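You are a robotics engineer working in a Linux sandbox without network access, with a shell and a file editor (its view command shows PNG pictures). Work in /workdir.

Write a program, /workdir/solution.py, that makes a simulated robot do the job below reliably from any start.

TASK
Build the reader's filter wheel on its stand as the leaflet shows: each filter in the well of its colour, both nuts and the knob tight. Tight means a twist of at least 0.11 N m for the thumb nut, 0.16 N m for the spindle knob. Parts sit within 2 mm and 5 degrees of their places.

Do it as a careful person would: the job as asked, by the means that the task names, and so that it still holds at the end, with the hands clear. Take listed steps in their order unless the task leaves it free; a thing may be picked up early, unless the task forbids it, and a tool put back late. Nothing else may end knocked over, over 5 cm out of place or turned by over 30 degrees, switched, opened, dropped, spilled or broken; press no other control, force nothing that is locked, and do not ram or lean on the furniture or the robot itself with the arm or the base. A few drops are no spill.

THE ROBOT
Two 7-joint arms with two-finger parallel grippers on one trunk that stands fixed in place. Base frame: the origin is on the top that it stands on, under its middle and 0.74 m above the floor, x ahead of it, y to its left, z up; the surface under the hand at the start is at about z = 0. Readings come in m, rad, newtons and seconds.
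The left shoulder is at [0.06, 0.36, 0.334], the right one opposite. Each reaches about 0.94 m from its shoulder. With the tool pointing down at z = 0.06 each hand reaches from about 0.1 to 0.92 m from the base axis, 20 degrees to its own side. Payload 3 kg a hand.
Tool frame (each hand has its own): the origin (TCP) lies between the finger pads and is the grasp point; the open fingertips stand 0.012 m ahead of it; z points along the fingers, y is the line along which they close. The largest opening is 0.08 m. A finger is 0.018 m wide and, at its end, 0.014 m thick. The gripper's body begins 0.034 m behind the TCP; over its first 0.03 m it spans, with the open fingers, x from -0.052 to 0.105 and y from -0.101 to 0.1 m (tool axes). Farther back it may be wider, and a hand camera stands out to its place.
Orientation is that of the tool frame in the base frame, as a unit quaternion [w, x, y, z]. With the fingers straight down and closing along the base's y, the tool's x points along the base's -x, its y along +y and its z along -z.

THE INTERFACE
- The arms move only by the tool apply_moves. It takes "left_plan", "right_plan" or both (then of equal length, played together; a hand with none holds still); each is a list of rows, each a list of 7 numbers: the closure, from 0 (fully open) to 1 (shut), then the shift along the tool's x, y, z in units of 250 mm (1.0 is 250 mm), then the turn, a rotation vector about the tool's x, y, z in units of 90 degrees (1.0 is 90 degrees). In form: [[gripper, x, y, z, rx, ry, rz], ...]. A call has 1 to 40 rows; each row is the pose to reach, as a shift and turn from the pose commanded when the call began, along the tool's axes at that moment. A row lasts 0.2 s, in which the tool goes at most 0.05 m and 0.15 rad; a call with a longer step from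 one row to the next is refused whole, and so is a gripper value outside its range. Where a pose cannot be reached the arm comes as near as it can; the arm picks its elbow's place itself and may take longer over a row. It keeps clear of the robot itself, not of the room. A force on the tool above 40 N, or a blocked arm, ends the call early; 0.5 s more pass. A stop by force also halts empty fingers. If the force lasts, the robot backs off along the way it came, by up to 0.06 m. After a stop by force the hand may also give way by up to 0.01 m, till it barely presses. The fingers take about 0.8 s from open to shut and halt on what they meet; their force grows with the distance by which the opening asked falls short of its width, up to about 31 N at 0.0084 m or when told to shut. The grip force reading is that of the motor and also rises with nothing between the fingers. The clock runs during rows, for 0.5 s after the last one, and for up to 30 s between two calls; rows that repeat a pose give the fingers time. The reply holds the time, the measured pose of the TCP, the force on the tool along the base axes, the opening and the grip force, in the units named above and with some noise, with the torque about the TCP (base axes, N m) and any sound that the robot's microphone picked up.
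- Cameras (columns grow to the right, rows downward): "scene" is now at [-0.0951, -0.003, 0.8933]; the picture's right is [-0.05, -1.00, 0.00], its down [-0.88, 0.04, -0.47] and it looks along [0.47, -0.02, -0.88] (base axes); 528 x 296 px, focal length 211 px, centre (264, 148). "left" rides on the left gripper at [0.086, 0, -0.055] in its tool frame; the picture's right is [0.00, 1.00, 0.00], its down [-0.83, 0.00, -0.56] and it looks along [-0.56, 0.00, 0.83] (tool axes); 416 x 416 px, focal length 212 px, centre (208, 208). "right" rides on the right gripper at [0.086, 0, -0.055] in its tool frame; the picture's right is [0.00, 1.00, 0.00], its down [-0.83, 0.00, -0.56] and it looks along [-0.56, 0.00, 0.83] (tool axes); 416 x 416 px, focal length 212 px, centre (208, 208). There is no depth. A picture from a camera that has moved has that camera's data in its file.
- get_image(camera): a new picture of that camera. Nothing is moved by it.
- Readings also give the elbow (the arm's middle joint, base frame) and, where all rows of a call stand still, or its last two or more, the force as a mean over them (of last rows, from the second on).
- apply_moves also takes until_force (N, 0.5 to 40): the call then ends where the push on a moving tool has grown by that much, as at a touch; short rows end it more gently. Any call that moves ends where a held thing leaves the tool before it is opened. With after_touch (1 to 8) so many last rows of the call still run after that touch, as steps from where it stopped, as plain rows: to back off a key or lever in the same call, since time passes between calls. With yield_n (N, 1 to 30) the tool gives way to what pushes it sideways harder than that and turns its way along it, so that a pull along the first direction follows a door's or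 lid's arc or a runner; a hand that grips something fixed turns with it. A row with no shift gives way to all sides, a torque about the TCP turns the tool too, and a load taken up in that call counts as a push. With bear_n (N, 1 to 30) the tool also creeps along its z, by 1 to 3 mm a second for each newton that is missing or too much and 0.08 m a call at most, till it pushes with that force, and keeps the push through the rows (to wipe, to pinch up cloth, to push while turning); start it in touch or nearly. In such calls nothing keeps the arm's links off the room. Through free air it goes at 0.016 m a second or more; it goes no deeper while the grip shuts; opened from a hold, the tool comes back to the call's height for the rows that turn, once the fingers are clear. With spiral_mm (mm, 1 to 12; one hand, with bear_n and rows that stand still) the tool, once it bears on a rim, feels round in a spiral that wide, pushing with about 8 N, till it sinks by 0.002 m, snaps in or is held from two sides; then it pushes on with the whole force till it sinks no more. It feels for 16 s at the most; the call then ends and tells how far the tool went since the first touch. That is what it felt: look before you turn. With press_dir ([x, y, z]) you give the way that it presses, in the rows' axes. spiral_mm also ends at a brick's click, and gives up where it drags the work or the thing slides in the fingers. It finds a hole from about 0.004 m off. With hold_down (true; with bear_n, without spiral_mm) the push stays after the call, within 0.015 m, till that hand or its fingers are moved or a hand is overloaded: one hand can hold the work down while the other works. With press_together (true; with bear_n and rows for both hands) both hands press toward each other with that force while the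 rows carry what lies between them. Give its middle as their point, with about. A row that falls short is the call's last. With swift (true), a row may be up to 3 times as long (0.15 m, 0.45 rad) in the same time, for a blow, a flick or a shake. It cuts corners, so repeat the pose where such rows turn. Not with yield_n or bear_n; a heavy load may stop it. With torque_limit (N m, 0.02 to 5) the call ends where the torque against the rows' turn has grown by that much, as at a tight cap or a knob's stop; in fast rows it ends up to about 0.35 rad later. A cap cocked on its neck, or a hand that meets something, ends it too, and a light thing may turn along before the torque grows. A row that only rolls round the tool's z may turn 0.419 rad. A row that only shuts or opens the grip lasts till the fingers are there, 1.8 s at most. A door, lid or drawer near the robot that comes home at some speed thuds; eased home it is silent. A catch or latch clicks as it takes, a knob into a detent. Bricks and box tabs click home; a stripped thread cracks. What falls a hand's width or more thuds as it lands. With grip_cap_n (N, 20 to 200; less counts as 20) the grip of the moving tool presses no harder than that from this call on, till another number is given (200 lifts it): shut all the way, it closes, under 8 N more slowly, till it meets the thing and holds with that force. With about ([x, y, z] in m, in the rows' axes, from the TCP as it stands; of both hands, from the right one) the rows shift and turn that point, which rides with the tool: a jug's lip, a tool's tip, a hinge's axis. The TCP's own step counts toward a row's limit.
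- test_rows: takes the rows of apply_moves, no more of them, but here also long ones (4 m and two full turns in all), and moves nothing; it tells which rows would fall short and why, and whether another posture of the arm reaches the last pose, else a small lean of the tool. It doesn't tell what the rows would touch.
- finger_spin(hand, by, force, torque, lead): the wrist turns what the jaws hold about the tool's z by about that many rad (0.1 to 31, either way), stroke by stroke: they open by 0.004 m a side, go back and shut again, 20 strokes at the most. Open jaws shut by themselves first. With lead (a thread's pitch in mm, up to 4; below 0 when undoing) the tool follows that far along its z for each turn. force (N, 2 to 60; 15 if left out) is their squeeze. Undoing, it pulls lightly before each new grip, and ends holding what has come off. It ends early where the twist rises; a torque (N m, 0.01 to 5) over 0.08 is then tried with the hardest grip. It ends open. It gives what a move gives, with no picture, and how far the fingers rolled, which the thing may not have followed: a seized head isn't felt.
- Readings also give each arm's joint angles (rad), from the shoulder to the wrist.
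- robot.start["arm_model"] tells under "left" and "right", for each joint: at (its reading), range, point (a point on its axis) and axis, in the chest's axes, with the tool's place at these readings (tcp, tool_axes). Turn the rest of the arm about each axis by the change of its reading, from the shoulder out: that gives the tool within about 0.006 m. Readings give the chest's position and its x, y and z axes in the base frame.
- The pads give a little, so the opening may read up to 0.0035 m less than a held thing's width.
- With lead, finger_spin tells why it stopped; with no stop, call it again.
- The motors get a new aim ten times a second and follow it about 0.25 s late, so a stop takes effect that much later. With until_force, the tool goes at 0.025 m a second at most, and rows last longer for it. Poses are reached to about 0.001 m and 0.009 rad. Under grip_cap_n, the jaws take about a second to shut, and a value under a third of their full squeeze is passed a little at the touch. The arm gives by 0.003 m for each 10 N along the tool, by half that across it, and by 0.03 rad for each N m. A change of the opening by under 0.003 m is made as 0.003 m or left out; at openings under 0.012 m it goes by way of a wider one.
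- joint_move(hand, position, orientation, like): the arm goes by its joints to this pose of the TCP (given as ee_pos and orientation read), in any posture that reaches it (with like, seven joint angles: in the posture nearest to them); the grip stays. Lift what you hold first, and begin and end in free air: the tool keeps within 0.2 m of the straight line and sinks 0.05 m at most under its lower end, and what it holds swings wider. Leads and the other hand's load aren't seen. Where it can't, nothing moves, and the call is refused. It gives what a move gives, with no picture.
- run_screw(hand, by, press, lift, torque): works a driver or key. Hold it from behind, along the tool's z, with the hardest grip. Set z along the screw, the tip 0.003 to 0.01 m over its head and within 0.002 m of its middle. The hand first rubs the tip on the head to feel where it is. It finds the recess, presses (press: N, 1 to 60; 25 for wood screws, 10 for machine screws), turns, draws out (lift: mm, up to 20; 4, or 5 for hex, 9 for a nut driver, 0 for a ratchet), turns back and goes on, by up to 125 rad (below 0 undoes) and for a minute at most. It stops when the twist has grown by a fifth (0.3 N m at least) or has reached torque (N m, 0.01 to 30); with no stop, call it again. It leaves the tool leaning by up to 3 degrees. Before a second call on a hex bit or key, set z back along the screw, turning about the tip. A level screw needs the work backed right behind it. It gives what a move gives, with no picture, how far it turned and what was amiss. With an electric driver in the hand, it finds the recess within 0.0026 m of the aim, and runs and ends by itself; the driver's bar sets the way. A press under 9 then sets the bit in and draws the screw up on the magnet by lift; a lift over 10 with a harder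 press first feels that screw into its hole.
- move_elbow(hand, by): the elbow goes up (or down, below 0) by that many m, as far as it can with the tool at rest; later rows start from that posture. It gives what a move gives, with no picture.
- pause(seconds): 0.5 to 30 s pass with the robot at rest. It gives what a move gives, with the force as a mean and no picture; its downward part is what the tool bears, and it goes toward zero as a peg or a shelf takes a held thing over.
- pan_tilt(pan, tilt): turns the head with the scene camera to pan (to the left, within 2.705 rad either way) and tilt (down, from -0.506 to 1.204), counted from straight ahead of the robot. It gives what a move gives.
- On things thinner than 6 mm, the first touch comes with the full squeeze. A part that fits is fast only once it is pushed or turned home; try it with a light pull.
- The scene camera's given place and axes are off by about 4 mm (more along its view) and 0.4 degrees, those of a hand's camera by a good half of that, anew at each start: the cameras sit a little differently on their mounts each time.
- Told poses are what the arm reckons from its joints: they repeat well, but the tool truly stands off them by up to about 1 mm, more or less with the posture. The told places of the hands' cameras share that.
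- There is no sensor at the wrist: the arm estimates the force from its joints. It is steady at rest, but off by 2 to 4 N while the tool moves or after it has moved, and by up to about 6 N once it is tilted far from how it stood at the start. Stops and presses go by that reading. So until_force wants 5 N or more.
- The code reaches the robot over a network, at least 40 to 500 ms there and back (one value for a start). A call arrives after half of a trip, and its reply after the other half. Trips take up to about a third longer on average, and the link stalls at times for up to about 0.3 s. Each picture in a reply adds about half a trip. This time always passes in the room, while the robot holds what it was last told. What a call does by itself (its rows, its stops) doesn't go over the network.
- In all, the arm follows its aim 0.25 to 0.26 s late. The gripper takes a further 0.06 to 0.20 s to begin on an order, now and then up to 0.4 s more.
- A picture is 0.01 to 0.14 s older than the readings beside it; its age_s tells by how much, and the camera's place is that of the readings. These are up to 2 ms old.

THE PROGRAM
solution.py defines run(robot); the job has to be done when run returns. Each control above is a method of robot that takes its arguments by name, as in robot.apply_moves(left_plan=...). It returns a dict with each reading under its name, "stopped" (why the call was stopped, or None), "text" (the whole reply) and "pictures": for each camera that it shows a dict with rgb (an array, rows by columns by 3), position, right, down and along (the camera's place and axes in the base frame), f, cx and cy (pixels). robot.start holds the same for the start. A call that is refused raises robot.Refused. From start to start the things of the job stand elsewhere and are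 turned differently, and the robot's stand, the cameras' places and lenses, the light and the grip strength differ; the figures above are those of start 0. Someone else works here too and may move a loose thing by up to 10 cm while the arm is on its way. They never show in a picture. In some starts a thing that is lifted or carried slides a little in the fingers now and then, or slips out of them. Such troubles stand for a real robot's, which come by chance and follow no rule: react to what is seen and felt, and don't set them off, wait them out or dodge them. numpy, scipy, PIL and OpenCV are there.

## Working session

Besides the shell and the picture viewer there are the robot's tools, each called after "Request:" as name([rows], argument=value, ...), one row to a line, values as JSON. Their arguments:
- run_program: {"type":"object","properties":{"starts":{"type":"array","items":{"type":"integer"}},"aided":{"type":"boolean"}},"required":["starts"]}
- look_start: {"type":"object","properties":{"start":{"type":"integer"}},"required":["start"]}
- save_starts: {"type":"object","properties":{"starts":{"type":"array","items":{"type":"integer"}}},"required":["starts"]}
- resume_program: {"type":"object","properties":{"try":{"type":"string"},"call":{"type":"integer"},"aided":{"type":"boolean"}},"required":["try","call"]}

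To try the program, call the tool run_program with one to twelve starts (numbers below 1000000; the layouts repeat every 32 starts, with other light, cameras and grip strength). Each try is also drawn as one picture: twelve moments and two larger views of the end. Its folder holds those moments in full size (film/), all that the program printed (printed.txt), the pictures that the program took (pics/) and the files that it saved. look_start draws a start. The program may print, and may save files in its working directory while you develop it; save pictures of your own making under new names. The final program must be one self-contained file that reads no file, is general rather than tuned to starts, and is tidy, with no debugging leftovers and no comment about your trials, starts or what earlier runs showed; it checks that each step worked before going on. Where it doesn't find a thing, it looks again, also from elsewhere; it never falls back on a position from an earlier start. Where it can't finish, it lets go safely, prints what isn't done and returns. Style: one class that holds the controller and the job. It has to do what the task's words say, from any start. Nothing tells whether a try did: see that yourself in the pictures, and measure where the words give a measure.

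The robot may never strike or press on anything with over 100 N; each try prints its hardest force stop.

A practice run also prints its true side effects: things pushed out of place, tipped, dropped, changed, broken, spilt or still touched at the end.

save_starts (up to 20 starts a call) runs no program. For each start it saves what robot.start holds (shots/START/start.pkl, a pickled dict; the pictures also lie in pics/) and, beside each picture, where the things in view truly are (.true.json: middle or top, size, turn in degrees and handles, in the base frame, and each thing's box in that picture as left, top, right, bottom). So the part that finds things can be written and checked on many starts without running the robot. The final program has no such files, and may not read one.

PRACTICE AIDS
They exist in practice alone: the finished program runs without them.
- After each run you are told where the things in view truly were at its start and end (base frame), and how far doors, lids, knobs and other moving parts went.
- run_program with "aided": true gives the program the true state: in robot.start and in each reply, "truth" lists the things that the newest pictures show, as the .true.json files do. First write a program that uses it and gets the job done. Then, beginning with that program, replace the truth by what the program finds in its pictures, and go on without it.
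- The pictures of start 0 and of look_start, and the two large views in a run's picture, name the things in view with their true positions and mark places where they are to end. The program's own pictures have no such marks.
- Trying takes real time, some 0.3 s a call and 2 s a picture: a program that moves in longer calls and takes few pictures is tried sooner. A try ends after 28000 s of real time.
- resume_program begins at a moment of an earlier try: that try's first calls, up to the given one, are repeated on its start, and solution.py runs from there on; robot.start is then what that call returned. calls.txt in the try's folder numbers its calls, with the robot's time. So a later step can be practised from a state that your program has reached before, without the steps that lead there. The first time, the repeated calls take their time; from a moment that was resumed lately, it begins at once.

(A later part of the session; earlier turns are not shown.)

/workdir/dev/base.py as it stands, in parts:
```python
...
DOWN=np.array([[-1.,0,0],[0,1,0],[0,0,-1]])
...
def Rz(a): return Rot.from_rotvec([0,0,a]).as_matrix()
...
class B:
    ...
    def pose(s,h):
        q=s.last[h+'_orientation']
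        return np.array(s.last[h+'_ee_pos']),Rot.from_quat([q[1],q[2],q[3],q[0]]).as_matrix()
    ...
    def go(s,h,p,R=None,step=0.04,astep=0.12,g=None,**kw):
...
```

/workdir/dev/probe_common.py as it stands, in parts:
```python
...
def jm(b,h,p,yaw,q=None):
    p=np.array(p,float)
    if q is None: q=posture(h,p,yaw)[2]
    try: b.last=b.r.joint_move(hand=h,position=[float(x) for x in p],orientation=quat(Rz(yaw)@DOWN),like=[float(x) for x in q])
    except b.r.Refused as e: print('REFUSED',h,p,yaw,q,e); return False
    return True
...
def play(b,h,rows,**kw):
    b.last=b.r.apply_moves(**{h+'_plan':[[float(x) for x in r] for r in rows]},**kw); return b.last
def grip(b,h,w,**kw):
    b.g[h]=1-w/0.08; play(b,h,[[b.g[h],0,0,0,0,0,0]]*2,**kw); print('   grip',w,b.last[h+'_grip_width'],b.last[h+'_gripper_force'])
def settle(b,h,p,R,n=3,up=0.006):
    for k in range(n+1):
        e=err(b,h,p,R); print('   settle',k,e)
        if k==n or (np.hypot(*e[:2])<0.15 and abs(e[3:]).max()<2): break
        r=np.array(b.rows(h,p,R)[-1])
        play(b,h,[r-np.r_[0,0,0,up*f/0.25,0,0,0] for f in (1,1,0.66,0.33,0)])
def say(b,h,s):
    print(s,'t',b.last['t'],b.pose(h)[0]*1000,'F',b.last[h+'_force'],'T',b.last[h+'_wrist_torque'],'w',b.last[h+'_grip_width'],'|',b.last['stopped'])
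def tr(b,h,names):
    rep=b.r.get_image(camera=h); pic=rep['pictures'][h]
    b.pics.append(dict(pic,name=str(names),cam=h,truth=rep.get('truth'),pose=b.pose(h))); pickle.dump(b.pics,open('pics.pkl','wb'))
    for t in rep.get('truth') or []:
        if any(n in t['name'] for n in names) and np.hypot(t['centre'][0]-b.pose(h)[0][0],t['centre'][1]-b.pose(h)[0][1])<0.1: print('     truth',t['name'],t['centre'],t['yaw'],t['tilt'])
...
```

View /workdir/v/a.png

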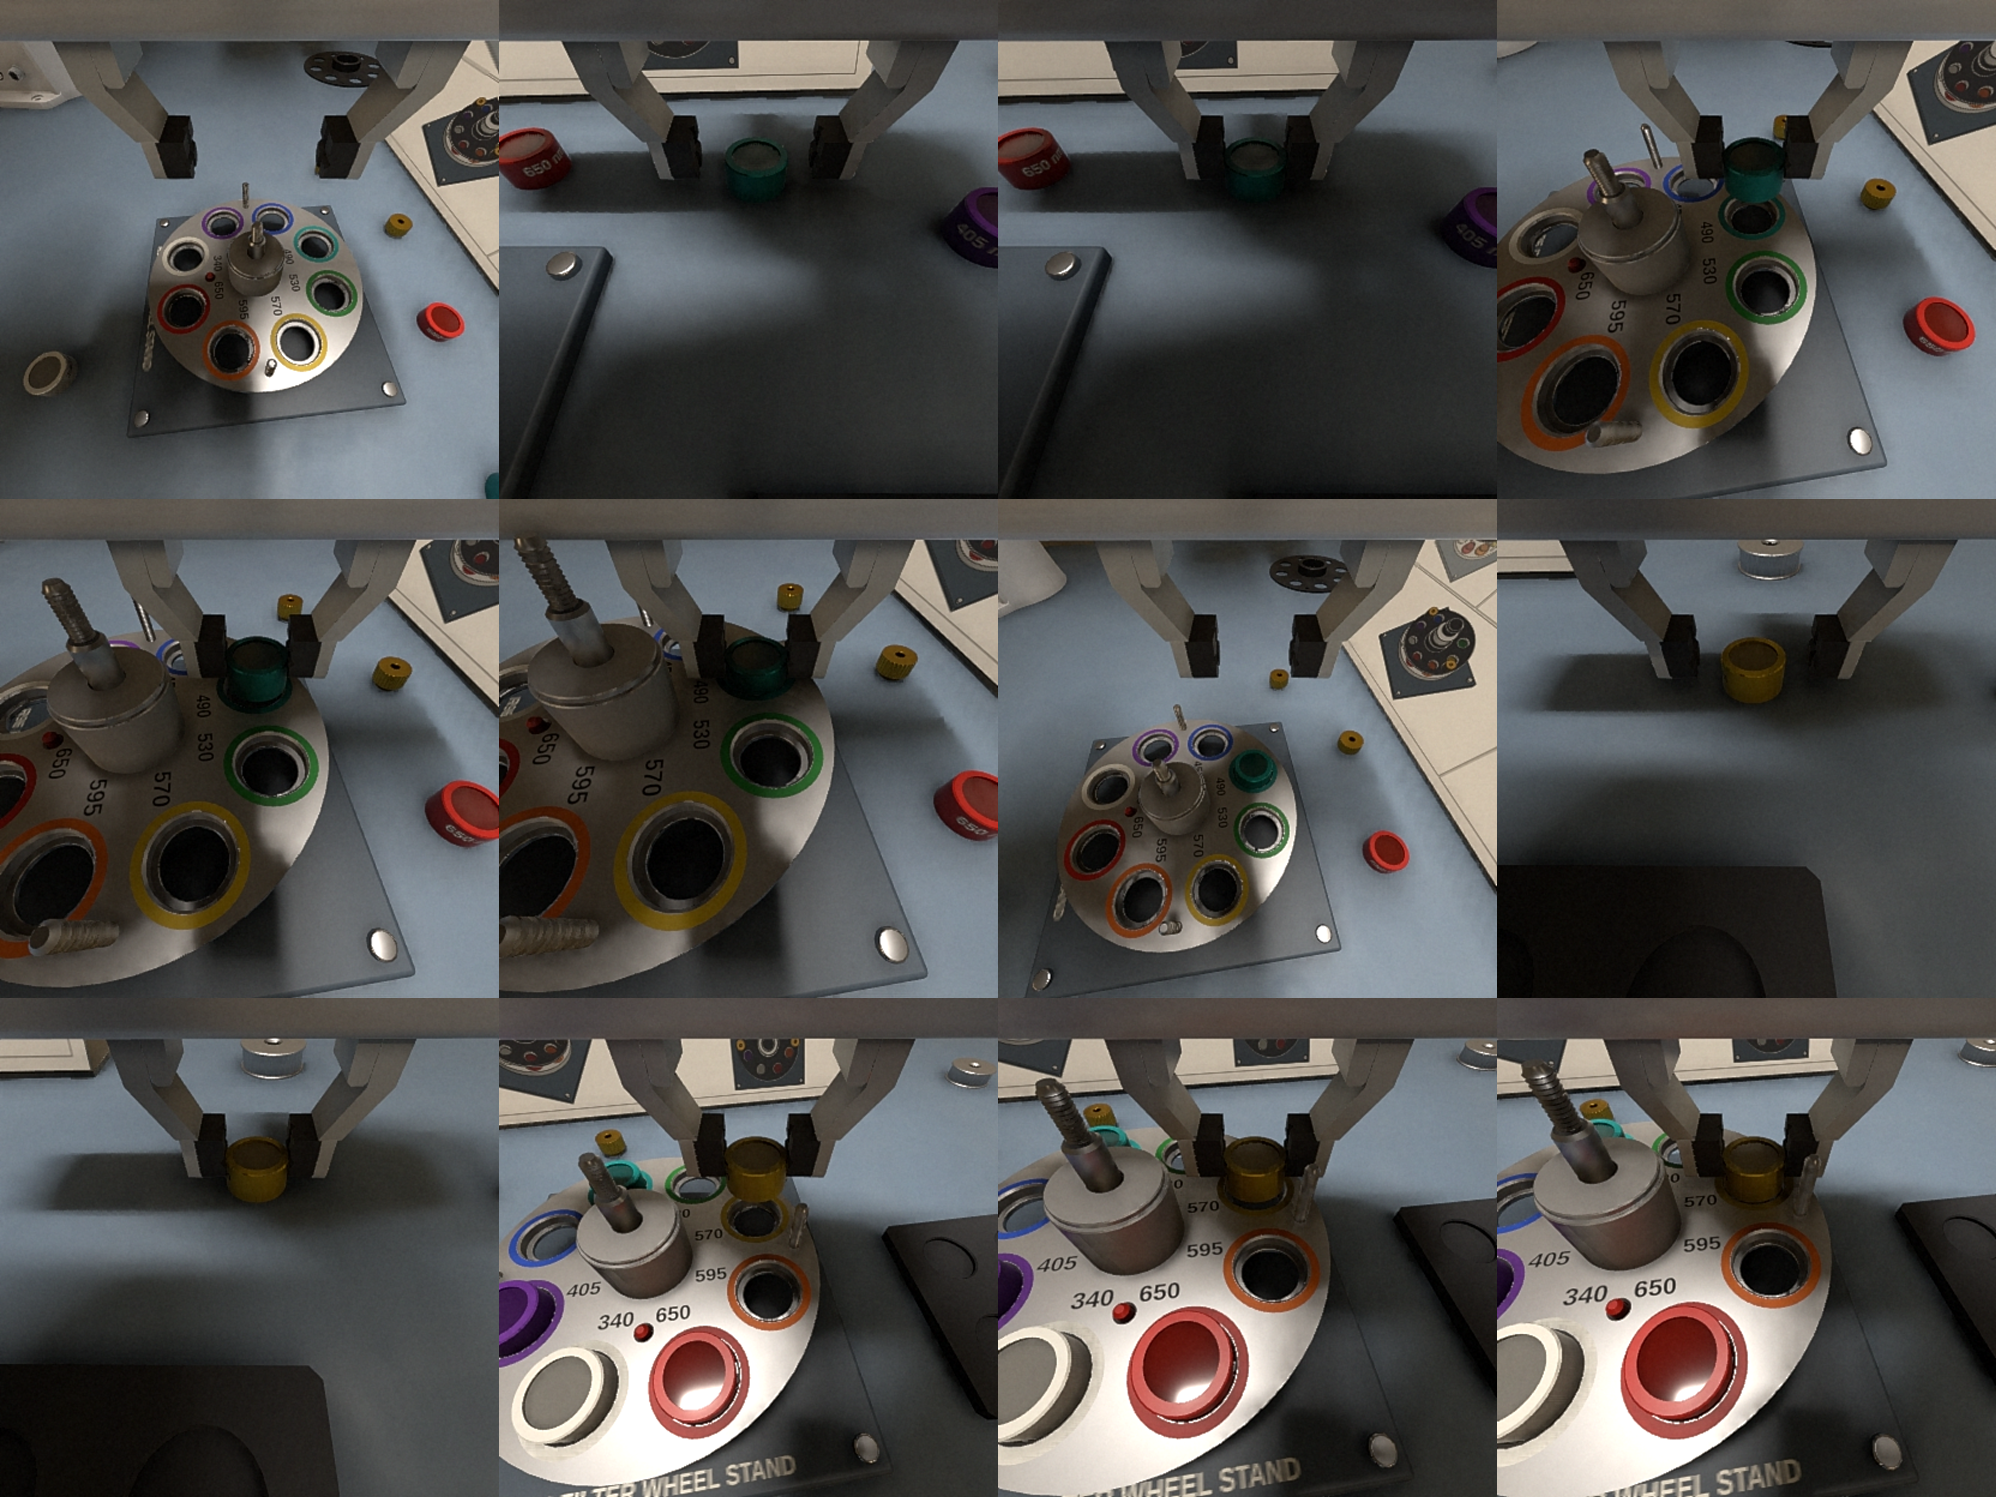

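```bash
cd /workdir; grep -v -E "^(left_|right_|right j|chest|head|t:)" runs/007_start0/printed.txt | sed -n '/== white/,/== red/p' | cut -c1-160
cat > dev/p8.py <<'E'
def pick(b,h,P,yaw,z,w):
    R=Rz(yaw)@DOWN; P=np.array([*P,0.])
    jm(b,h,P+Z*0.135,yaw); tr(b,h,['zz']); b.go(h,P+Z*0.05,R,g=1-w/0.08); b.go(h,P+Z*z,R,step=0.01); tr(b,h,['zz'])
    grip(b,h,0); say(b,h,'gripped'); tr(b,h,['zz']); b.go(h,P+Z*0.135,R,step=0.03)
def tail(b): print('     >>',b.last['text'].split('head pan')[1].split('\n',1)[-1])
def run(robot):
    b=B(robot); h='left'
    jm(b,'right',[0.48,-0.36,0.3],0)
    y0=-0.3
    pick(b,h,(0.535,0.355),y0,0.016,0.07)
    yaw=y0+np.radians(89-68); R=Rz(yaw)@DOWN
    jm(b,h,S+Z*0.135,yaw); tr(b,h,['plate']); b.go(h,S+Z*0.085,R,step=0.01); settle(b,h,S+Z*0.083,R,n=2,up=0.003); tr(b,h,['plate'])
    play(b,h,[[1,0,0,0,0,0,0]]*12,bear_n=8); say(b,h,'bear'); tr(b,h,['plate'])
    if b.pose(h)[0][2]>0.065:
        a=np.radians([0.5,1,1.5,1,0.5,0,-0.5,-1,-1.5,-1,-0.5,0])/(np.pi/2)
        play(b,h,[[1,0,0,0,0,0,x] for x in a],bear_n=8); say(b,h,'wiggle'); tr(b,h,['plate'])
    grip(b,h,0.06); p,R=b.pose(h); b.go(h,p+Z*0.02,R,step=0.005); b.go(h,p+Z*0.085,R); tr(b,h,['plate'])
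    jm(b,h,[0.48,0.36,0.3],0); h='right'
    pick(b,h,(0.469,-0.003),0,0.0165,0.04)
    T=S+0.063*np.array([np.cos(np.radians(269.5)),np.sin(np.radians(269.5)),0]); yaw=0.8; R=Rz(yaw)@DOWN
    jm(b,h,T+Z*0.135,yaw); tr(b,h,['nut']); b.go(h,T+Z*0.085,R,step=0.01); settle(b,h,T+Z*0.080,R,n=2,up=0.003); tr(b,h,['nut'])
    play(b,h,[[1,0,0,0,0,0,0]]*10,bear_n=6); say(b,h,'bear'); tail(b); tr(b,h,['nut'])
    for k in range(3):
        b.last=robot.finger_spin(hand=h,by=6.28,lead=0.8,torque=0.16); say(b,h,'spin'); tail(b); tr(b,h,['nut'])
E
cat dev/base.py dev/ik.py dev/probe_common.py dev/p8.py > solution.py
```

```text
===== white
REFUSED right [ 0.19 -0.1   0.14] 1.0 [ 2.21 -1.47 -1.52  2.93 -1.5   1.48  1.  ] it found no way there; nothing moved
   grip 0 0.0238 30.7
gripped t 95.3 [ 191.1 -100.6   19.3] F [1.9, 0.1, 1.1] T [-0.02, 0.16, -0.05] w 0.0238 | None
     truth filter wheel [0.33, -0.055, 0.045] -91.0 0
     truth optical filter [0.283, -0.036, 0.063] 102.0 0
     truth optical filter [0.31, -0.007, 0.038] -139.0 0
   settle 0 [ 0.04  0.3  -0.1  -1.89 -0.64  3.55]
   settle 1 [ 0.14  0.2   0.3  -1.89 -0.64 -5.31]
   settle 2 [-0.06  0.   -0.1  -2.54  1.25  3.55]
bear t 109.5 [282.3 -34.6  52.2] F [-2.1, -0.4, 5.6] T [-0.16, -0.04, -0.05] w 0.0238 | None
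     truth filter wheel [0.33, -0.055, 0.045] -91.0 0
     truth optical filter [0.283, -0.035, 0.04] 102.0 0
     truth optical filter [0.311, -0.007, 0.038] -139.0 0
spiral t 114.6 [282.1 -35.3  52.2] F [-1.1, -0.5, 0.8] T [0.13, 0.01, -0.06] w 0.0238 | stopped in row 2 (right hand): it sank and bears again, or is held from 
, tilt: [-0.045, 1.08]
stopped in row 2 (right hand): it sank and bears again, or is held from two sides; the commanded pose is now the measured one
     truth filter wheel [0.33, -0.055, 0.045] -90.0 0
     truth optical filter [0.283, -0.035, 0.04] 101.0 0
     truth optical filter [0.31, -0.007, 0.038] -138.0 0
   grip 0.029 0.0288 0.2
     truth filter wheel [0.33, -0.055, 0.045] -90.0 0
     truth optical filter [0.282, -0.035, 0.038] 101.0 0
     truth optical filter [0.31, -0.007, 0.038] -138.0 0
     truth optical filter [0.378, -0.035, 0.038] 130.0 0
===== red
```

Request:
resume_program(try="runs/007_start0", call=107, aided=true)

```text
start 0: the program crashed; ended at 162 s after 14 calls; force stops 4, the hardest at 53 N; side effects: fw cover is still touched; picture: runs/008_start0/film.png
truly, at the start (base frame, m): filter wheel middle [0.262, 0.15, 0.017], turned 157.0 degrees; optical filter middle [0.191, -0.1, 0.007], turned 121.0 degrees; optical filter middle [0.423, -0.268, 0.007], turned -132.0 degrees; optical filter middle [0.198, -0.247, 0.007], turned 71.0 degrees; optical filter middle [0.453, -0.189, 0.007], turned 47.0 degrees; optical filter middle [0.244, -0.454, 0.007], turned -144.0 degrees; optical filter middle [0.429, -0.36, 0.007], turned 171.0 degrees; optical filter middle [0.199, -0.339, 0.007], turned 50.0 degrees; optical filter middle [0.461, -0.093, 0.007], turned -24.0 degrees;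 retaining plate middle [0.535, 0.355, 0.008], turned 68.0 degrees; drive pulley middle [0.548, -0.372, 0.007], turned -92.0 degrees; thumb nut middle [0.424, 0.087, 0.007], turned -12.0 degrees; thumb nut middle [0.469, -0.003, 0.007], turned -77.0 degrees; spindle knob middle [0.414, -0.476, 0.01], turned -120.0 degrees; filter holder middle [0.305, -0.28, 0.004], turned -90.0 degrees; leaflet middle [0.617, -0.042, 0.133], turned -88.0 degrees
truly, at the end (base frame, m): filter wheel middle [0.33, -0.055, 0.045], turned -89.0 degrees; optical filter middle [0.282, -0.036, 0.038], turned 99.0 degrees; optical filter middle [0.309, -0.007, 0.038], turned -137.0 degrees; optical filter middle [0.198, -0.247, 0.007], turned 71.0 degrees; optical filter middle [0.377, -0.034, 0.038], turned 131.0 degrees; optical filter middle [0.244, -0.454, 0.007], turned -144.0 degrees; optical filter middle [0.199, -0.339, 0.007], turned 50.0 degrees; optical filter middle [0.283, -0.076, 0.038], turned 63.0 degrees; retaining plate middle [0.367, 0.01, 0.082], turned 88.0 degrees; thumb nut middle [0.469, -0.003, 0.007], turned -77.0 degrees; spindle knob middle [0.414, -0.476, 0.01], turned -120.0 degrees; filter holder middle [0.305, -0.28, 0.004], turned -90.0 degrees; leaflet middle [0.617, -0.042, 0.133], turned -88.0 degrees
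   grip 0 0.0473 30.7
gripped t 149.8 [534.4 354.8  15.8] F [0.5, 1.5, -0.2] T [-0.22, 0.08, -0.06] w 0.0473 | None
REFUSED left [ 0.33 -0.06  0.14] 0.06651914291880923 [ 0.99  0.19 -0.    2.42  0.    0.54  1.06] it found no way there; nothing moved
     truth retaining plate [0.535, 0.355, 0.127] 67.0 0
STOP stopped in row 3 (left hand): the force on the tool passed its limit at 53 N (the readings are from after the stop) (hand on the other arm); the commanded pose is now the measured one
off left [ 0.33 -0.06  0.09] [0.04 0.07 0.01]
   settle 0 [ 37.2   65.6    7.2  -64.5   13.86  -0.48]
Traceback (most recent call last):
  File "solution.py", line 115, in run
    jm(b,h,S+Z*0.135,yaw); tr(b,h,['plate']); b.go(h,S+Z*0.085,R,step=0.01); settle(b,h,S+Z*0.083,R,n=2,up=0.003); tr(b,h,['plate'])
                                                                             ~~~~~~^^^^^^^^^^^^^^^^^^^^^^^^^^^^^^
  File "solution.py", line 95, in settle
    play(b,h,[r-np.r_[0,0,0,up*f/0.25,0,0,0] for f in (1,1,0.66,0.33,0)])
    ~~~~^^^^^^^^^^^^^^^^^^^^^^^^^^^^^^^^^^^^^^^^^^^^^^^^^^^^^^^^^^^^^^^^^
  File "solution.py", line 87, in play
    b.last=b.r.apply_moves(**{h+'_plan':[[float(x) for x in r] for r in rows]},**kw); return b.last
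           ~~~~~~~~~~~~~~~^^^^^^^^^^^^^^^^^^^^^^^^^^^^^^^^^^^^^^^^^^^^^^^^^^^^^^^^^^
Refused: row 1 steps farther than a row can; nothing moved
```

```bash
cd /workdir; head -5 runs/008_start0/printed.txt | cut -c1-200; tail -3 runs/007_start0/calls.txt; sed -n 105,112p runs/008_start0/calls.txt
```

```text
   grip 0 0.0473 30.7
gripped t 149.8 [534.4 354.8  15.8] F [0.5, 1.5, -0.2] T [-0.22, 0.08, -0.06] w 0.0473 | None
REFUSED left [ 0.33 -0.06  0.14] 0.06651914291880923 [ 0.99  0.19 -0.    2.42  0.    0.54  1.06] it found no way there; nothing moved
     truth retaining plate [0.535, 0.355, 0.127] 67.0 0
STOP stopped in row 3 (left hand): the force on the tool passed its limit at 53 N (the readings are from after the stop) (hand on the other arm); the commanded pose is now the measured one
132 170.1 s apply_moves
133 171.2 s apply_moves
134 171.4 s get_image
105 139.2 s apply_moves
106 139.3 s get_image
107 142.0 s apply_moves
108 143.1 s joint_move
109 143.8 s joint_move
110 143.9 s get_image
111 146.8 s apply_moves
112 148.2 s apply_moves
```

View /workdir/runs/008_start0/film.png

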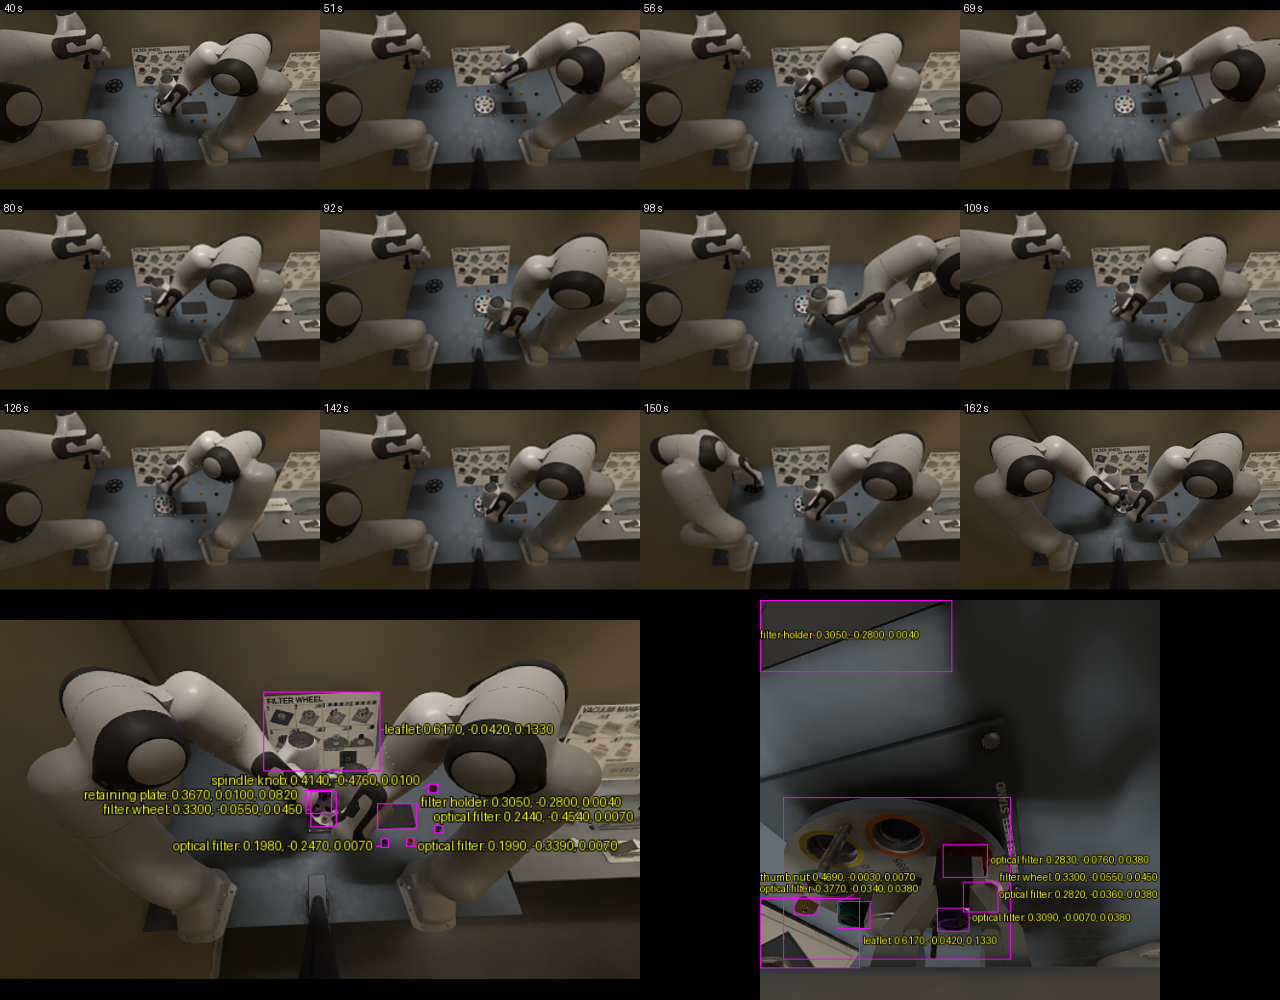

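```bash
cd /workdir; sed -n 100,125p runs/008_start0/calls.txt;  sed -n 100,112p runs/007_start0/calls.txt
```

```text
100 133.2 s joint_move
101 134.4 s apply_moves
102 134.5 s get_image
103 136.0 s apply_moves
104 137.6 s apply_moves
105 139.2 s apply_moves
106 139.3 s get_image
107 142.0 s apply_moves
108 143.1 s joint_move
109 143.8 s joint_move
110 143.9 s get_image
111 146.8 s apply_moves
112 148.2 s apply_moves
113 148.3 s get_image
114 149.8 s apply_moves
115 149.9 s get_image
116 151.5 s apply_moves
117 151.8 s get_image
118 160.4 s apply_moves
119 161.4 s apply_moves
100 128.2 s joint_move
101 129.4 s apply_moves
102 129.6 s get_image
103 131.0 s apply_moves
104 132.6 s apply_moves
105 134.3 s apply_moves
106 134.4 s get_image
107 137.1 s apply_moves
108 137.2 s get_image
109 138.9 s apply_moves
110 140.3 s apply_moves
111 141.3 s apply_moves
112 141.4 s get_image
```

```bash
cd /workdir; sed -i "s/except b.r.Refused as e: print('REFUSED',h,p,yaw,q,e); return False/except b.r.Refused as e: print('REFUSED',h,p,yaw,q,e); raise/" dev/probe_common.py; cat dev/base.py dev/ik.py dev/probe_common.py dev/p8.py > solution.py
```

```text
(no output)
```

Request:
resume_program(try="runs/007_start0", call=134, aided=true)

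```text
start 0: the program ran to its end; ended at 313 s after 46 calls; force stops 3, the hardest at 46 N; side effects: none; picture: runs/009_start0/film.png
truly, at the start (base frame, m): filter wheel middle [0.262, 0.15, 0.017], turned 157.0 degrees; optical filter middle [0.191, -0.1, 0.007], turned 121.0 degrees; optical filter middle [0.423, -0.268, 0.007], turned -132.0 degrees; optical filter middle [0.198, -0.247, 0.007], turned 71.0 degrees; optical filter middle [0.453, -0.189, 0.007], turned 47.0 degrees; optical filter middle [0.244, -0.454, 0.007], turned -144.0 degrees; optical filter middle [0.429, -0.36, 0.007], turned 171.0 degrees; optical filter middle [0.199, -0.339, 0.007], turned 50.0 degrees; optical filter middle [0.461, -0.093, 0.007], turned -24.0 degrees; retaining plate middle [0.535, 0.355, 0.008], turned 68.0 degrees; drive pulley middle [0.548, -0.372, 0.007], turned -92.0 degrees; thumb nut middle [0.424, 0.087, 0.007], turned -12.0 degrees; thumb nut middle [0.469, -0.003, 0.007], turned -77.0 degrees; spindle knob middle [0.414, -0.476, 0.01], turned -120.0 degrees; filter holder middle [0.305, -0.28, 0.004], turned -90.0 degrees; leaflet middle [0.617, -0.042, 0.133], turned -88.0 degrees
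truly, at the end (base frame, m): filter wheel middle [0.33, -0.055, 0.045], turned -91.0 degrees; optical filter middle [0.283, -0.035, 0.038], turned 97.0 degrees; optical filter middle [0.311, -0.007, 0.038], turned -139.0 degrees; optical filter middle [0.198, -0.247, 0.007], turned 71.0 degrees; optical filter middle [0.378, -0.036, 0.038], turned 129.0 degrees; optical filter middle [0.244, -0.454, 0.007], turned -144.0 degrees; optical filter middle [0.35, -0.104, 0.038], turned 162.0 degrees; optical filter middle [0.199, -0.339, 0.007], turned 50.0 degrees; optical filter middle [0.282, -0.075, 0.038], turned 58.0 degrees; retaining plate middle [0.502, 0.394, 0.008], turned 68.0 degrees; drive pulley middle [0.548, -0.372, 0.007], turned -92.0 degrees; thumb nut middle [0.424, 0.087, 0.007], turned -12.0 degrees; thumb nut middle [0.329, -0.118, 0.058], turned -28.0 degrees; spindle knob middle [0.414, -0.476, 0.01], turned -120.0 degrees; filter holder middle [0.305, -0.28, 0.004], turned -90.0 degrees; leaflet middle [0.617, -0.042, 0.133], turned -88.0 degrees
   grip 0 0.0 22.4
gripped t 185.2 [535.4 355.1  16.3] F [1.5, 2.8, 1.9] T [-0.25, 0.17, 0.0] w 0.0 | None
STOP stopped in row 6 (left hand): the force on the tool passed its limit at 44 N (the readings are from after the stop); the commanded pose is now the measured one
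off left [ 0.33 -0.06  0.09] [ 0.   -0.    0.02]
   settle 0 [ 0.   -0.3  18.    2.13 -3.93 -0.48]
   settle 1 [-0.1  -0.3  17.5  -1.87 -4.07 -0.48]
   settle 2 [-0.1  -0.4  17.5  -3.73 -8.13 -0.48]
bear t 197.0 [329.4 -55.4 100.5] F [-1.2, 5.1, 7.5] T [-0.23, 0.15, -0.04] w 0.0 | None
wiggle t 200.1 [329.5 -55.7 100.5] F [-1.8, 4.4, 8.2] T [-0.23, 0.01, -0.01] w 0.0004 | None
   grip 0.06 0.0598 0.0
   grip 0 0.0187 30.4
gripped t 213.7 [468.8  -3.3  16.6] F [1.5, -0.3, 1.0] T [-0.02, 0.01, -0.04] w 0.0187 | None
     truth thumb nut [0.328, -0.118, 0.125] -31.0 0
   settle 0 [ 0.55  0.5   5.4   0.78 -1.84 -0.72]
   settle 1 [-0.45  0.4   0.3   0.    0.   -0.72]
   settle 2 [ 0.15 -0.4  -0.2   0.    0.   -0.72]
     truth thumb nut [0.329, -0.119, 0.07] -31.0 0
bear t 225.3 [ 329.4 -118.    69.9] F [-0.2, -1.6, 7.6] T [0.13, 0.05, -0.01] w 0.0187 | None
     >> stops so far: 4, the hardest at 46 N
     truth thumb nut [0.329, -0.118, 0.06] -31.0 0
spin t 254.7 [ 328.5 -118.5   68.3] F [0.6, 0.3, 0.8] T [0.07, 0.14, -0.06] w 0.0301 | None
     >> stops so far: 4, the hardest at 46 N
fingers rolled: 6.283
strokes: 4
     truth thumb nut [0.329, -0.118, 0.059] -29.0 0
spin t 283.8 [ 329.4 -117.9   68.1] F [-0.5, -0.8, 0.5] T [0.2, 0.01, -0.14] w 0.031 | None
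     >> stops so far: 4, the hardest at 46 N
fingers rolled: 6.283
strokes: 4
     truth thumb nut [0.33, -0.118, 0.059] -28.0 0
spin t 313.1 [ 328.8 -118.3   67. ] F [0.8, 0.4, -0.9] T [0.0, 0.13, -0.07] w 0.031 | None
     >> stops so far: 4, the hardest at 46 N
fingers rolled: 6.283
strokes: 4
     truth thumb nut [0.329, -0.118, 0.058] -28.0 0
```

```bash
cd /workdir; cat > dev/p8.py <<'E'
def near(b,h,name,P):
    rep=b.r.get_image(camera=h); b.pics.append(dict(rep['pictures'][h],name='pick '+name,cam=h,truth=rep.get('truth'),pose=b.pose(h)))
    c=[t for t in rep['truth'] if name in t['name']]
    return min((np.array([*t['centre'][:2],0.]) for t in c),key=lambda q:np.linalg.norm(q-P)) if c else P
def pick(b,h,name,P,yaw,z,w):
    R=Rz(yaw)@DOWN; P=np.array([*P,0.])
    jm(b,h,P+Z*0.135,yaw)
    for zz in (0.135,0.11,0.08,0.05,z):
        while True:
            b.go(h,P+Z*zz,R,g=1-w/0.08,step=0.02); Q=near(b,h,name,P)
            if np.linalg.norm(Q-P)<0.002: break
            print('moved at',zz,P,Q); b.go(h,P+Z*max(zz,0.05),R); P=Q;  b.go(h,P+Z*max(zz,0.05),R)
    grip(b,h,0); say(b,h,'gripped'); tr(b,h,['zz']); b.go(h,P+Z*0.135,R,step=0.03)
def tail(b): print('     >>',b.last['text'].split('head pan')[1].split('\n',1)[-1].replace('\n',' | '))
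def run(robot):
    b=B(robot); h='left'
    jm(b,'right',[0.48,-0.36,0.3],0)
    y0=-0.3
    pick(b,h,'plate',(0.535,0.355),y0,0.016,0.07)
    yaw=y0+np.radians(89-68); R=Rz(yaw)@DOWN
    jm(b,h,S+Z*0.135,yaw); tr(b,h,['plate']); b.go(h,S+Z*0.085,R,step=0.01); settle(b,h,S+Z*0.083,R,n=2,up=0.003); tr(b,h,['plate'])
    play(b,h,[[1,0,0,0,0,0,0]]*12,bear_n=8); say(b,h,'bear'); tr(b,h,['plate'])
    if b.pose(h)[0][2]>0.065:
        a=np.radians([0.5,1,1.5,1,0.5,0,-0.5,-1,-1.5,-1,-0.5,0])/(np.pi/2)
        play(b,h,[[1,0,0,0,0,0,x] for x in a],bear_n=8); say(b,h,'wiggle'); tr(b,h,['plate'])
    grip(b,h,0.06); p,R=b.pose(h); b.go(h,p+Z*0.02,R,step=0.005); b.go(h,p+Z*0.085,R); tr(b,h,['plate'])
    jm(b,h,[0.48,0.36,0.3],0); h='right'
    for name,P,zg,T,lead,tq in (('nut',(0.469,-0.003),0.0165,S+0.063*np.array([np.cos(np.radians(269.5)),np.sin(np.radians(269.5)),0]),0.8,0.16),('pulley',(0.548,-0.372),0.014,S,0,0),('knob',(0.414,-0.476),0.0175,S,1.0,0.22)):
        print('=====',name)
        pick(b,h,name,P,0,zg,0.06)
        yaw=0.8; R=Rz(yaw)@DOWN; top=0.06 if name=='nut' else 0.088
        jm(b,h,T+Z*0.135,yaw); tr(b,h,[name]); b.go(h,T+Z*(top+zg+0.003),R,step=0.01); settle(b,h,T+Z*(top+zg+0.003),R,n=2,up=0.003); tr(b,h,[name])
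        play(b,h,[[1,0,0,0,0,0,0]]*15,bear_n=7); say(b,h,'bear'); tail(b); tr(b,h,[name])
        if lead:
          for k in range(3):
            b.last=robot.finger_spin(hand=h,by=31,lead=lead,torque=tq); say(b,h,'spin'); tail(b); tr(b,h,[name])
            if 'twist' in b.last['text']: break
        grip(b,h,0.05); p,R=b.pose(h); b.go(h,p+Z*0.05,R,step=0.01); tr(b,h,[name])
E
cat dev/base.py dev/ik.py dev/probe_common.py dev/p8.py > solution.py
```

```text
(no output)
```

Request:
resume_program(try="runs/007_start0", call=134, aided=true)

```text
start 0: the program ran to its end; ended at 618 s after 119 calls; force stops 0; side effects: none; picture: runs/010_start0/film.png
truly, at the start (base frame, m): filter wheel middle [0.262, 0.15, 0.017], turned 157.0 degrees; optical filter middle [0.191, -0.1, 0.007], turned 121.0 degrees; optical filter middle [0.423, -0.268, 0.007], turned -132.0 degrees; optical filter middle [0.198, -0.247, 0.007], turned 71.0 degrees; optical filter middle [0.453, -0.189, 0.007], turned 47.0 degrees; optical filter middle [0.244, -0.454, 0.007], turned -144.0 degrees; optical filter middle [0.429, -0.36, 0.007], turned 171.0 degrees; optical filter middle [0.199, -0.339, 0.007], turned 50.0 degrees; optical filter middle [0.461, -0.093, 0.007], turned -24.0 degrees; retaining plate middle [0.535, 0.355, 0.008], turned 68.0 degrees; drive pulley middle [0.548, -0.372, 0.007], turned -92.0 degrees; thumb nut middle [0.424, 0.087, 0.007], turned -12.0 degrees; thumb nut middle [0.469, -0.003, 0.007], turned -77.0 degrees; spindle knob middle [0.414, -0.476, 0.01], turned -120.0 degrees; filter holder middle [0.305, -0.28, 0.004], turned -90.0 degrees; leaflet middle [0.617, -0.042, 0.133], turned -88.0 degrees
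truly, at the end (base frame, m): filter wheel middle [0.33, -0.055, 0.045], turned -91.0 degrees; optical filter middle [0.283, -0.034, 0.038], turned 97.0 degrees; optical filter middle [0.311, -0.007, 0.038], turned -140.0 degrees; optical filter middle [0.198, -0.247, 0.007], turned 71.0 degrees; optical filter middle [0.378, -0.037, 0.038], turned 128.0 degrees; optical filter middle [0.244, -0.454, 0.007], turned -144.0 degrees; optical filter middle [0.349, -0.104, 0.038], turned 162.0 degrees; optical filter middle [0.199, -0.339, 0.007], turned 50.0 degrees; optical filter middle [0.281, -0.074, 0.038], turned 58.0 degrees; retaining plate middle [0.33, -0.056, 0.053], turned 88.0 degrees; drive pulley middle [0.33, -0.055, 0.069], turned -44.0 degrees; thumb nut middle [0.424, 0.087, 0.007], turned -12.0 degrees; thumb nut middle [0.329, -0.118, 0.055], turned -31.0 degrees; spindle knob middle [0.33, -0.055, 0.086], turned -72.0 degrees; filter holder middle [0.305, -0.28, 0.004], turned -90.0 degrees; leaflet middle [0.617, -0.042, 0.133], turned -88.0 degrees
 327.6 -118.9   66.1] F [0.9, 0.1, 1.2] T [-0.05, 0.08, -0.09] w 0.0308 | the twist at the wrist rose to the torque asked for
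     >> stops so far: 1, the hardest at 40 N | fingers rolled: 3.665 | strokes: 4 | stopped: the twist at the wrist rose to the torque asked for
     truth thumb nut [0.329, -0.118, 0.055] -31.0 0
   grip 0.05 0.0499 0.0
     truth thumb nut [0.329, -0.118, 0.055] -31.0 0
===== pulley
   grip 0 0.0419 30.9
gripped t 410.4 [ 548.5 -372.    14.5] F [-0.2, 0.3, 1.0] T [-0.12, 0.05, 0.01] w 0.0419 | None
     truth drive pulley [0.329, -0.055, 0.128] -46.0 0
   settle 0 [ 0.5   0.   -0.2   5.25 -2.13 -2.57]
   settle 1 [ 0.5   0.   -0.2  -3.11  7.37 -3.34]
   settle 2 [-0.7   0.2   0.6  -3.68 -1.56  5.58]
     truth drive pulley [0.329, -0.055, 0.098] -45.0 0
bear t 423.1 [329.4 -54.8  88.2] F [2.2, 1.0, 3.5] T [-0.09, 0.14, 0.0] w 0.0419 | None
     >> stops so far: 1, the hardest at 40 N
     truth drive pulley [0.329, -0.055, 0.081] -45.0 0
   grip 0.05 0.0499 0.2
     truth drive pulley [0.33, -0.055, 0.069] -44.0 0
===== knob
   grip 0 0.0311 31.2
gripped t 436.8 [ 413.2 -476.1   17. ] F [-1.3, -0.3, 0.4] T [0.09, -0.22, -0.01] w 0.0311 | None
     truth spindle knob [0.33, -0.054, 0.128] -74.0 0
   settle 0 [ 0.1  -0.6  -0.2   2.62 -1.06  1.12]
   settle 1 [ 0.    0.3   0.4  -6.3  -0.49  1.12]
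   settle 2 [-0.1  -0.2  -0.4   1.84  0.78  1.12]
     truth spindle knob [0.33, -0.055, 0.1] -74.0 0
bear t 449.6 [329.2 -55.6  99.5] F [-1.2, -1.8, 6.9] T [0.14, 0.26, 0.07] w 0.0311 | None
     >> stops so far: 1, the hardest at 40 N
     truth spindle knob [0.33, -0.055, 0.092] -74.0 0
spin t 515.0 [329.8 -55.2  96.8] F [0.8, 1.5, 0.1] T [-0.1, 0.01, -0.01] w 0.0484 | None
     >> stops so far: 1, the hardest at 40 N | fingers rolled: 17.453 | strokes: 7
     truth spindle knob [0.33, -0.055, 0.089] 7.0 0
spin t 577.9 [330.  -55.2  93.8] F [-1.2, -2.2, -0.4] T [0.36, -0.04, -0.07] w 0.0484 | None
     >> stops so far: 1, the hardest at 40 N | fingers rolled: 15.533 | strokes: 6
     truth spindle knob [0.33, -0.055, 0.087] -163.0 0
spin t 614.6 [329.8 -55.2  92.8] F [0.4, 0.5, 0.1] T [0.07, 0.01, -0.04] w 0.0486 | the twist at the wrist rose to the torque asked for
     >> stops so far: 1, the hardest at 40 N | fingers rolled: 4.538 | strokes: 4 | stopped: the twist at the wrist rose to the torque asked for
     truth spindle knob [0.33, -0.055, 0.086] -72.0 0
   grip 0.05 0.0486 0.0
     truth spindle knob [0.33, -0.055, 0.086] -72.0 0
```

```bash
cd /workdir; cat runs/010_start0/printed.txt | cut -c1-260
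```

```text
moved at 0.05 [0.54 0.35 0.  ] [0.5  0.39 0.  ]
   grip 0 0.0473 30.6
gripped t 193.1 [501.1 394.8  16.3] F [-0.7, 2.6, 1.9] T [-0.47, 0.06, -0.01] w 0.0473 | None
     truth retaining plate [0.33, -0.055, 0.126] 88.0 0
   settle 0 [0.   0.8  1.5  2.   0.07 1.52]
   settle 1 [-0.2  -0.3   0.8   2.    0.07  1.52]
   settle 2 [-0.2   0.   -0.6   2.    0.07  1.52]
     truth retaining plate [0.33, -0.055, 0.074] 89.0 0
bear t 206.0 [329.9 -55.5  61.1] F [-3.0, 1.2, 6.8] T [-0.19, -0.07, 0.02] w 0.0473 | None
     truth retaining plate [0.33, -0.055, 0.053] 89.0 0
   grip 0.06 0.0605 0.0
off left [ 0.33 -0.06  0.08] [-0.  0. -0.]
     truth retaining plate [0.33, -0.055, 0.053] 89.0 0
===== nut
   grip 0 0.0187 31.0
gripped t 223.6 [469.1  -2.2  17. ] F [1.0, -1.5, 0.8] T [0.11, 0.03, -0.01] w 0.0187 | None
     truth thumb nut [0.329, -0.118, 0.125] -31.0 0
   settle 0 [ 0.55 -0.2  -0.4   1.84  0.78  5.58]
   settle 1 [-0.25 -0.2  -0.2  -4.46  0.28 -3.34]
   settle 2 [-0.45  0.2   0.7   0.78 -1.84  1.12]
     truth thumb nut [0.328, -0.118, 0.07] -31.0 0
bear t 236.2 [ 329.  -117.8   70. ] F [-1.0, -0.7, 6.9] T [-0.12, 0.05, -0.11] w 0.0187 | None
     >> stops so far: 1, the hardest at 40 N
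     truth thumb nut [0.329, -0.118, 0.06] -31.0 0
spin t 300.2 [ 328.3 -118.2   68.6] F [-0.1, 1.1, 0.9] T [-0.04, 0.08, -0.11] w 0.031 | None
     >> stops so far: 1, the hardest at 40 N | fingers rolled: 18.326 | strokes: 7
     truth thumb nut [0.329, -0.118, 0.058] 2.0 0
spin t 361.6 [ 328.5 -117.8   66.6] F [0.0, -0.2, -0.7] T [0.09, 0.07, 0.07] w 0.031 | None
     >> stops so far: 1, the hardest at 40 N | fingers rolled: 15.708 | strokes: 6
     truth thumb nut [0.329, -0.118, 0.056] -179.0 0
spin t 396.5 [ 327.6 -118.9   66.1] F [0.9, 0.1, 1.2] T [-0.05, 0.08, -0.09] w 0.0308 | the twist at the wrist rose to the torque asked for
     >> stops so far: 1, the hardest at 40 N | fingers rolled: 3.665 | strokes: 4 | stopped: the twist at the wrist rose to the torque asked for
     truth thumb nut [0.329, -0.118, 0.055] -31.0 0
   grip 0.05 0.0499 0.0
     truth thumb nut [0.329, -0.118, 0.055] -31.0 0
===== pulley
   grip 0 0.0419 30.9
gripped t 410.4 [ 548.5 -372.    14.5] F [-0.2, 0.3, 1.0] T [-0.12, 0.05, 0.01] w 0.0419 | None
     truth drive pulley [0.329, -0.055, 0.128] -46.0 0
   settle 0 [ 0.5   0.   -0.2   5.25 -2.13 -2.57]
   settle 1 [ 0.5   0.   -0.2  -3.11  7.37 -3.34]
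   settle 2 [-0.7   0.2   0.6  -3.68 -1.56  5.58]
     truth drive pulley [0.329, -0.055, 0.098] -45.0 0
bear t 423.1 [329.4 -54.8  88.2] F [2.2, 1.0, 3.5] T [-0.09, 0.14, 0.0] w 0.0419 | None
     >> stops so far: 1, the hardest at 40 N
     truth drive pulley [0.329, -0.055, 0.081] -45.0 0
   grip 0.05 0.0499 0.2
     truth drive pulley [0.33, -0.055, 0.069] -44.0 0
===== knob
   grip 0 0.0311 31.2
gripped t 436.8 [ 413.2 -476.1   17. ] F [-1.3, -0.3, 0.4] T [0.09, -0.22, -0.01] w 0.0311 | None
     truth spindle knob [0.33, -0.054, 0.128] -74.0 0
   settle 0 [ 0.1  -0.6  -0.2   2.62 -1.06  1.12]
   settle 1 [ 0.    0.3   0.4  -6.3  -0.49  1.12]
   settle 2 [-0.1  -0.2  -0.4   1.84  0.78  1.12]
     truth spindle knob [0.33, -0.055, 0.1] -74.0 0
bear t 449.6 [329.2 -55.6  99.5] F [-1.2, -1.8, 6.9] T [0.14, 0.26, 0.07] w 0.0311 | None
     >> stops so far: 1, the hardest at 40 N
     truth spindle knob [0.33, -0.055, 0.092] -74.0 0
spin t 515.0 [329.8 -55.2  96.8] F [0.8, 1.5, 0.1] T [-0.1, 0.01, -0.01] w 0.0484 | None
     >> stops so far: 1, the hardest at 40 N | fingers rolled: 17.453 | strokes: 7
     truth spindle knob [0.33, -0.055, 0.089] 7.0 0
spin t 577.9 [330.  -55.2  93.8] F [-1.2, -2.2, -0.4] T [0.36, -0.04, -0.07] w 0.0484 | None
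     >> stops so far: 1, the hardest at 40 N | fingers rolled: 15.533 | strokes: 6
     truth spindle knob [0.33, -0.055, 0.087] -163.0 0
spin t 614.6 [329.8 -55.2  92.8] F [0.4, 0.5, 0.1] T [0.07, 0.01, -0.04] w 0.0486 | the twist at the wrist rose to the torque asked for
     >> stops so far: 1, the hardest at 40 N | fingers rolled: 4.538 | strokes: 4 | stopped: the twist at the wrist rose to the torque asked for
     truth spindle knob [0.33, -0.055, 0.086] -72.0 0
   grip 0.05 0.0486 0.0
     truth spindle knob [0.33, -0.055, 0.086] -72.0 0
```

```bash
cd /workdir; grep -n -E "finger_spin" runs/010_start0/calls.txt; tail -2 runs/010_start0/calls.txt; grep -n "stops so far" runs/007_start0/printed.txt | head -3
cat > dev/p9.py <<'E'
def tail(b): print('     >>',b.last['text'].split('head pan')[1].split('\n',1)[-1].replace('\n',' | '))
def run(robot):
    b=B(robot); h='right'; b.g[h]=0.375
    for name,T,zg,lead in (('knob',S,0.0928,1.0),('nut',np.array([0.329,-0.118,0]),0.066,0.8)):
        R=Rz(0.8)@DOWN; print('=====',name)
        b.go(h,b.pose(h)[0]*[1,1,0]+Z*0.14,None); jm(b,h,T+Z*0.14,0.8); b.g[h]=0.4 if name=='knob' else 0.6; b.go(h,T+Z*zg,R,step=0.01); tr(b,h,[name])
        # undo a little, then turn in by hand and log the torque
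        b.last=robot.finger_spin(hand=h,by=-1.2,lead=-lead,force=30); say(b,h,'undo'); tail(b); tr(b,h,[name])
        b.go(h,T+Z*zg,None); grip(b,h,0)
        for k in range(22):
            play(b,h,[[1,0,0,0,0,0,0.07/(np.pi/2)]]*3); q=b.last[h+'_joint angles'][6]
            rep=robot.get_image(camera=h); t=min([t for t in rep['truth'] if name in t['name']],key=lambda t:-t['centre'][2],default=None)
            print('   q7',q,'T',b.last[h+'_wrist_torque'][2],'yaw',t and t['yaw'])
            if abs(b.last[h+'_wrist_torque'][2])>0.27: break
        grip(b,h,0.046 if name=='knob' else 0.03); b.go(h,T+Z*zg,R)
        b.last=robot.finger_spin(hand=h,by=-1.2,lead=-lead,force=30); say(b,h,'undo'); tail(b); tr(b,h,[name])
        for tq in (0.08,0.12,0.16,0.2,0.25,0.3,0.4,0.5,0.7):
            b.last=robot.finger_spin(hand=h,by=3,lead=lead,torque=tq); say(b,h,'spin %.2f'%tq); tail(b); tr(b,h,[name])
        grip(b,h,0.05 if name=='knob' else 0.03)
E
cat dev/base.py dev/ik.py dev/probe_common.py dev/p9.py > solution.py
```

```text
189:189 300.2 s finger_spin
191:191 361.6 s finger_spin
193:193 396.5 s finger_spin
245:245 515.0 s finger_spin
247:247 577.9 s finger_spin
249:249 614.6 s finger_spin
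252 617.5 s apply_moves
253 617.6 s get_image
```

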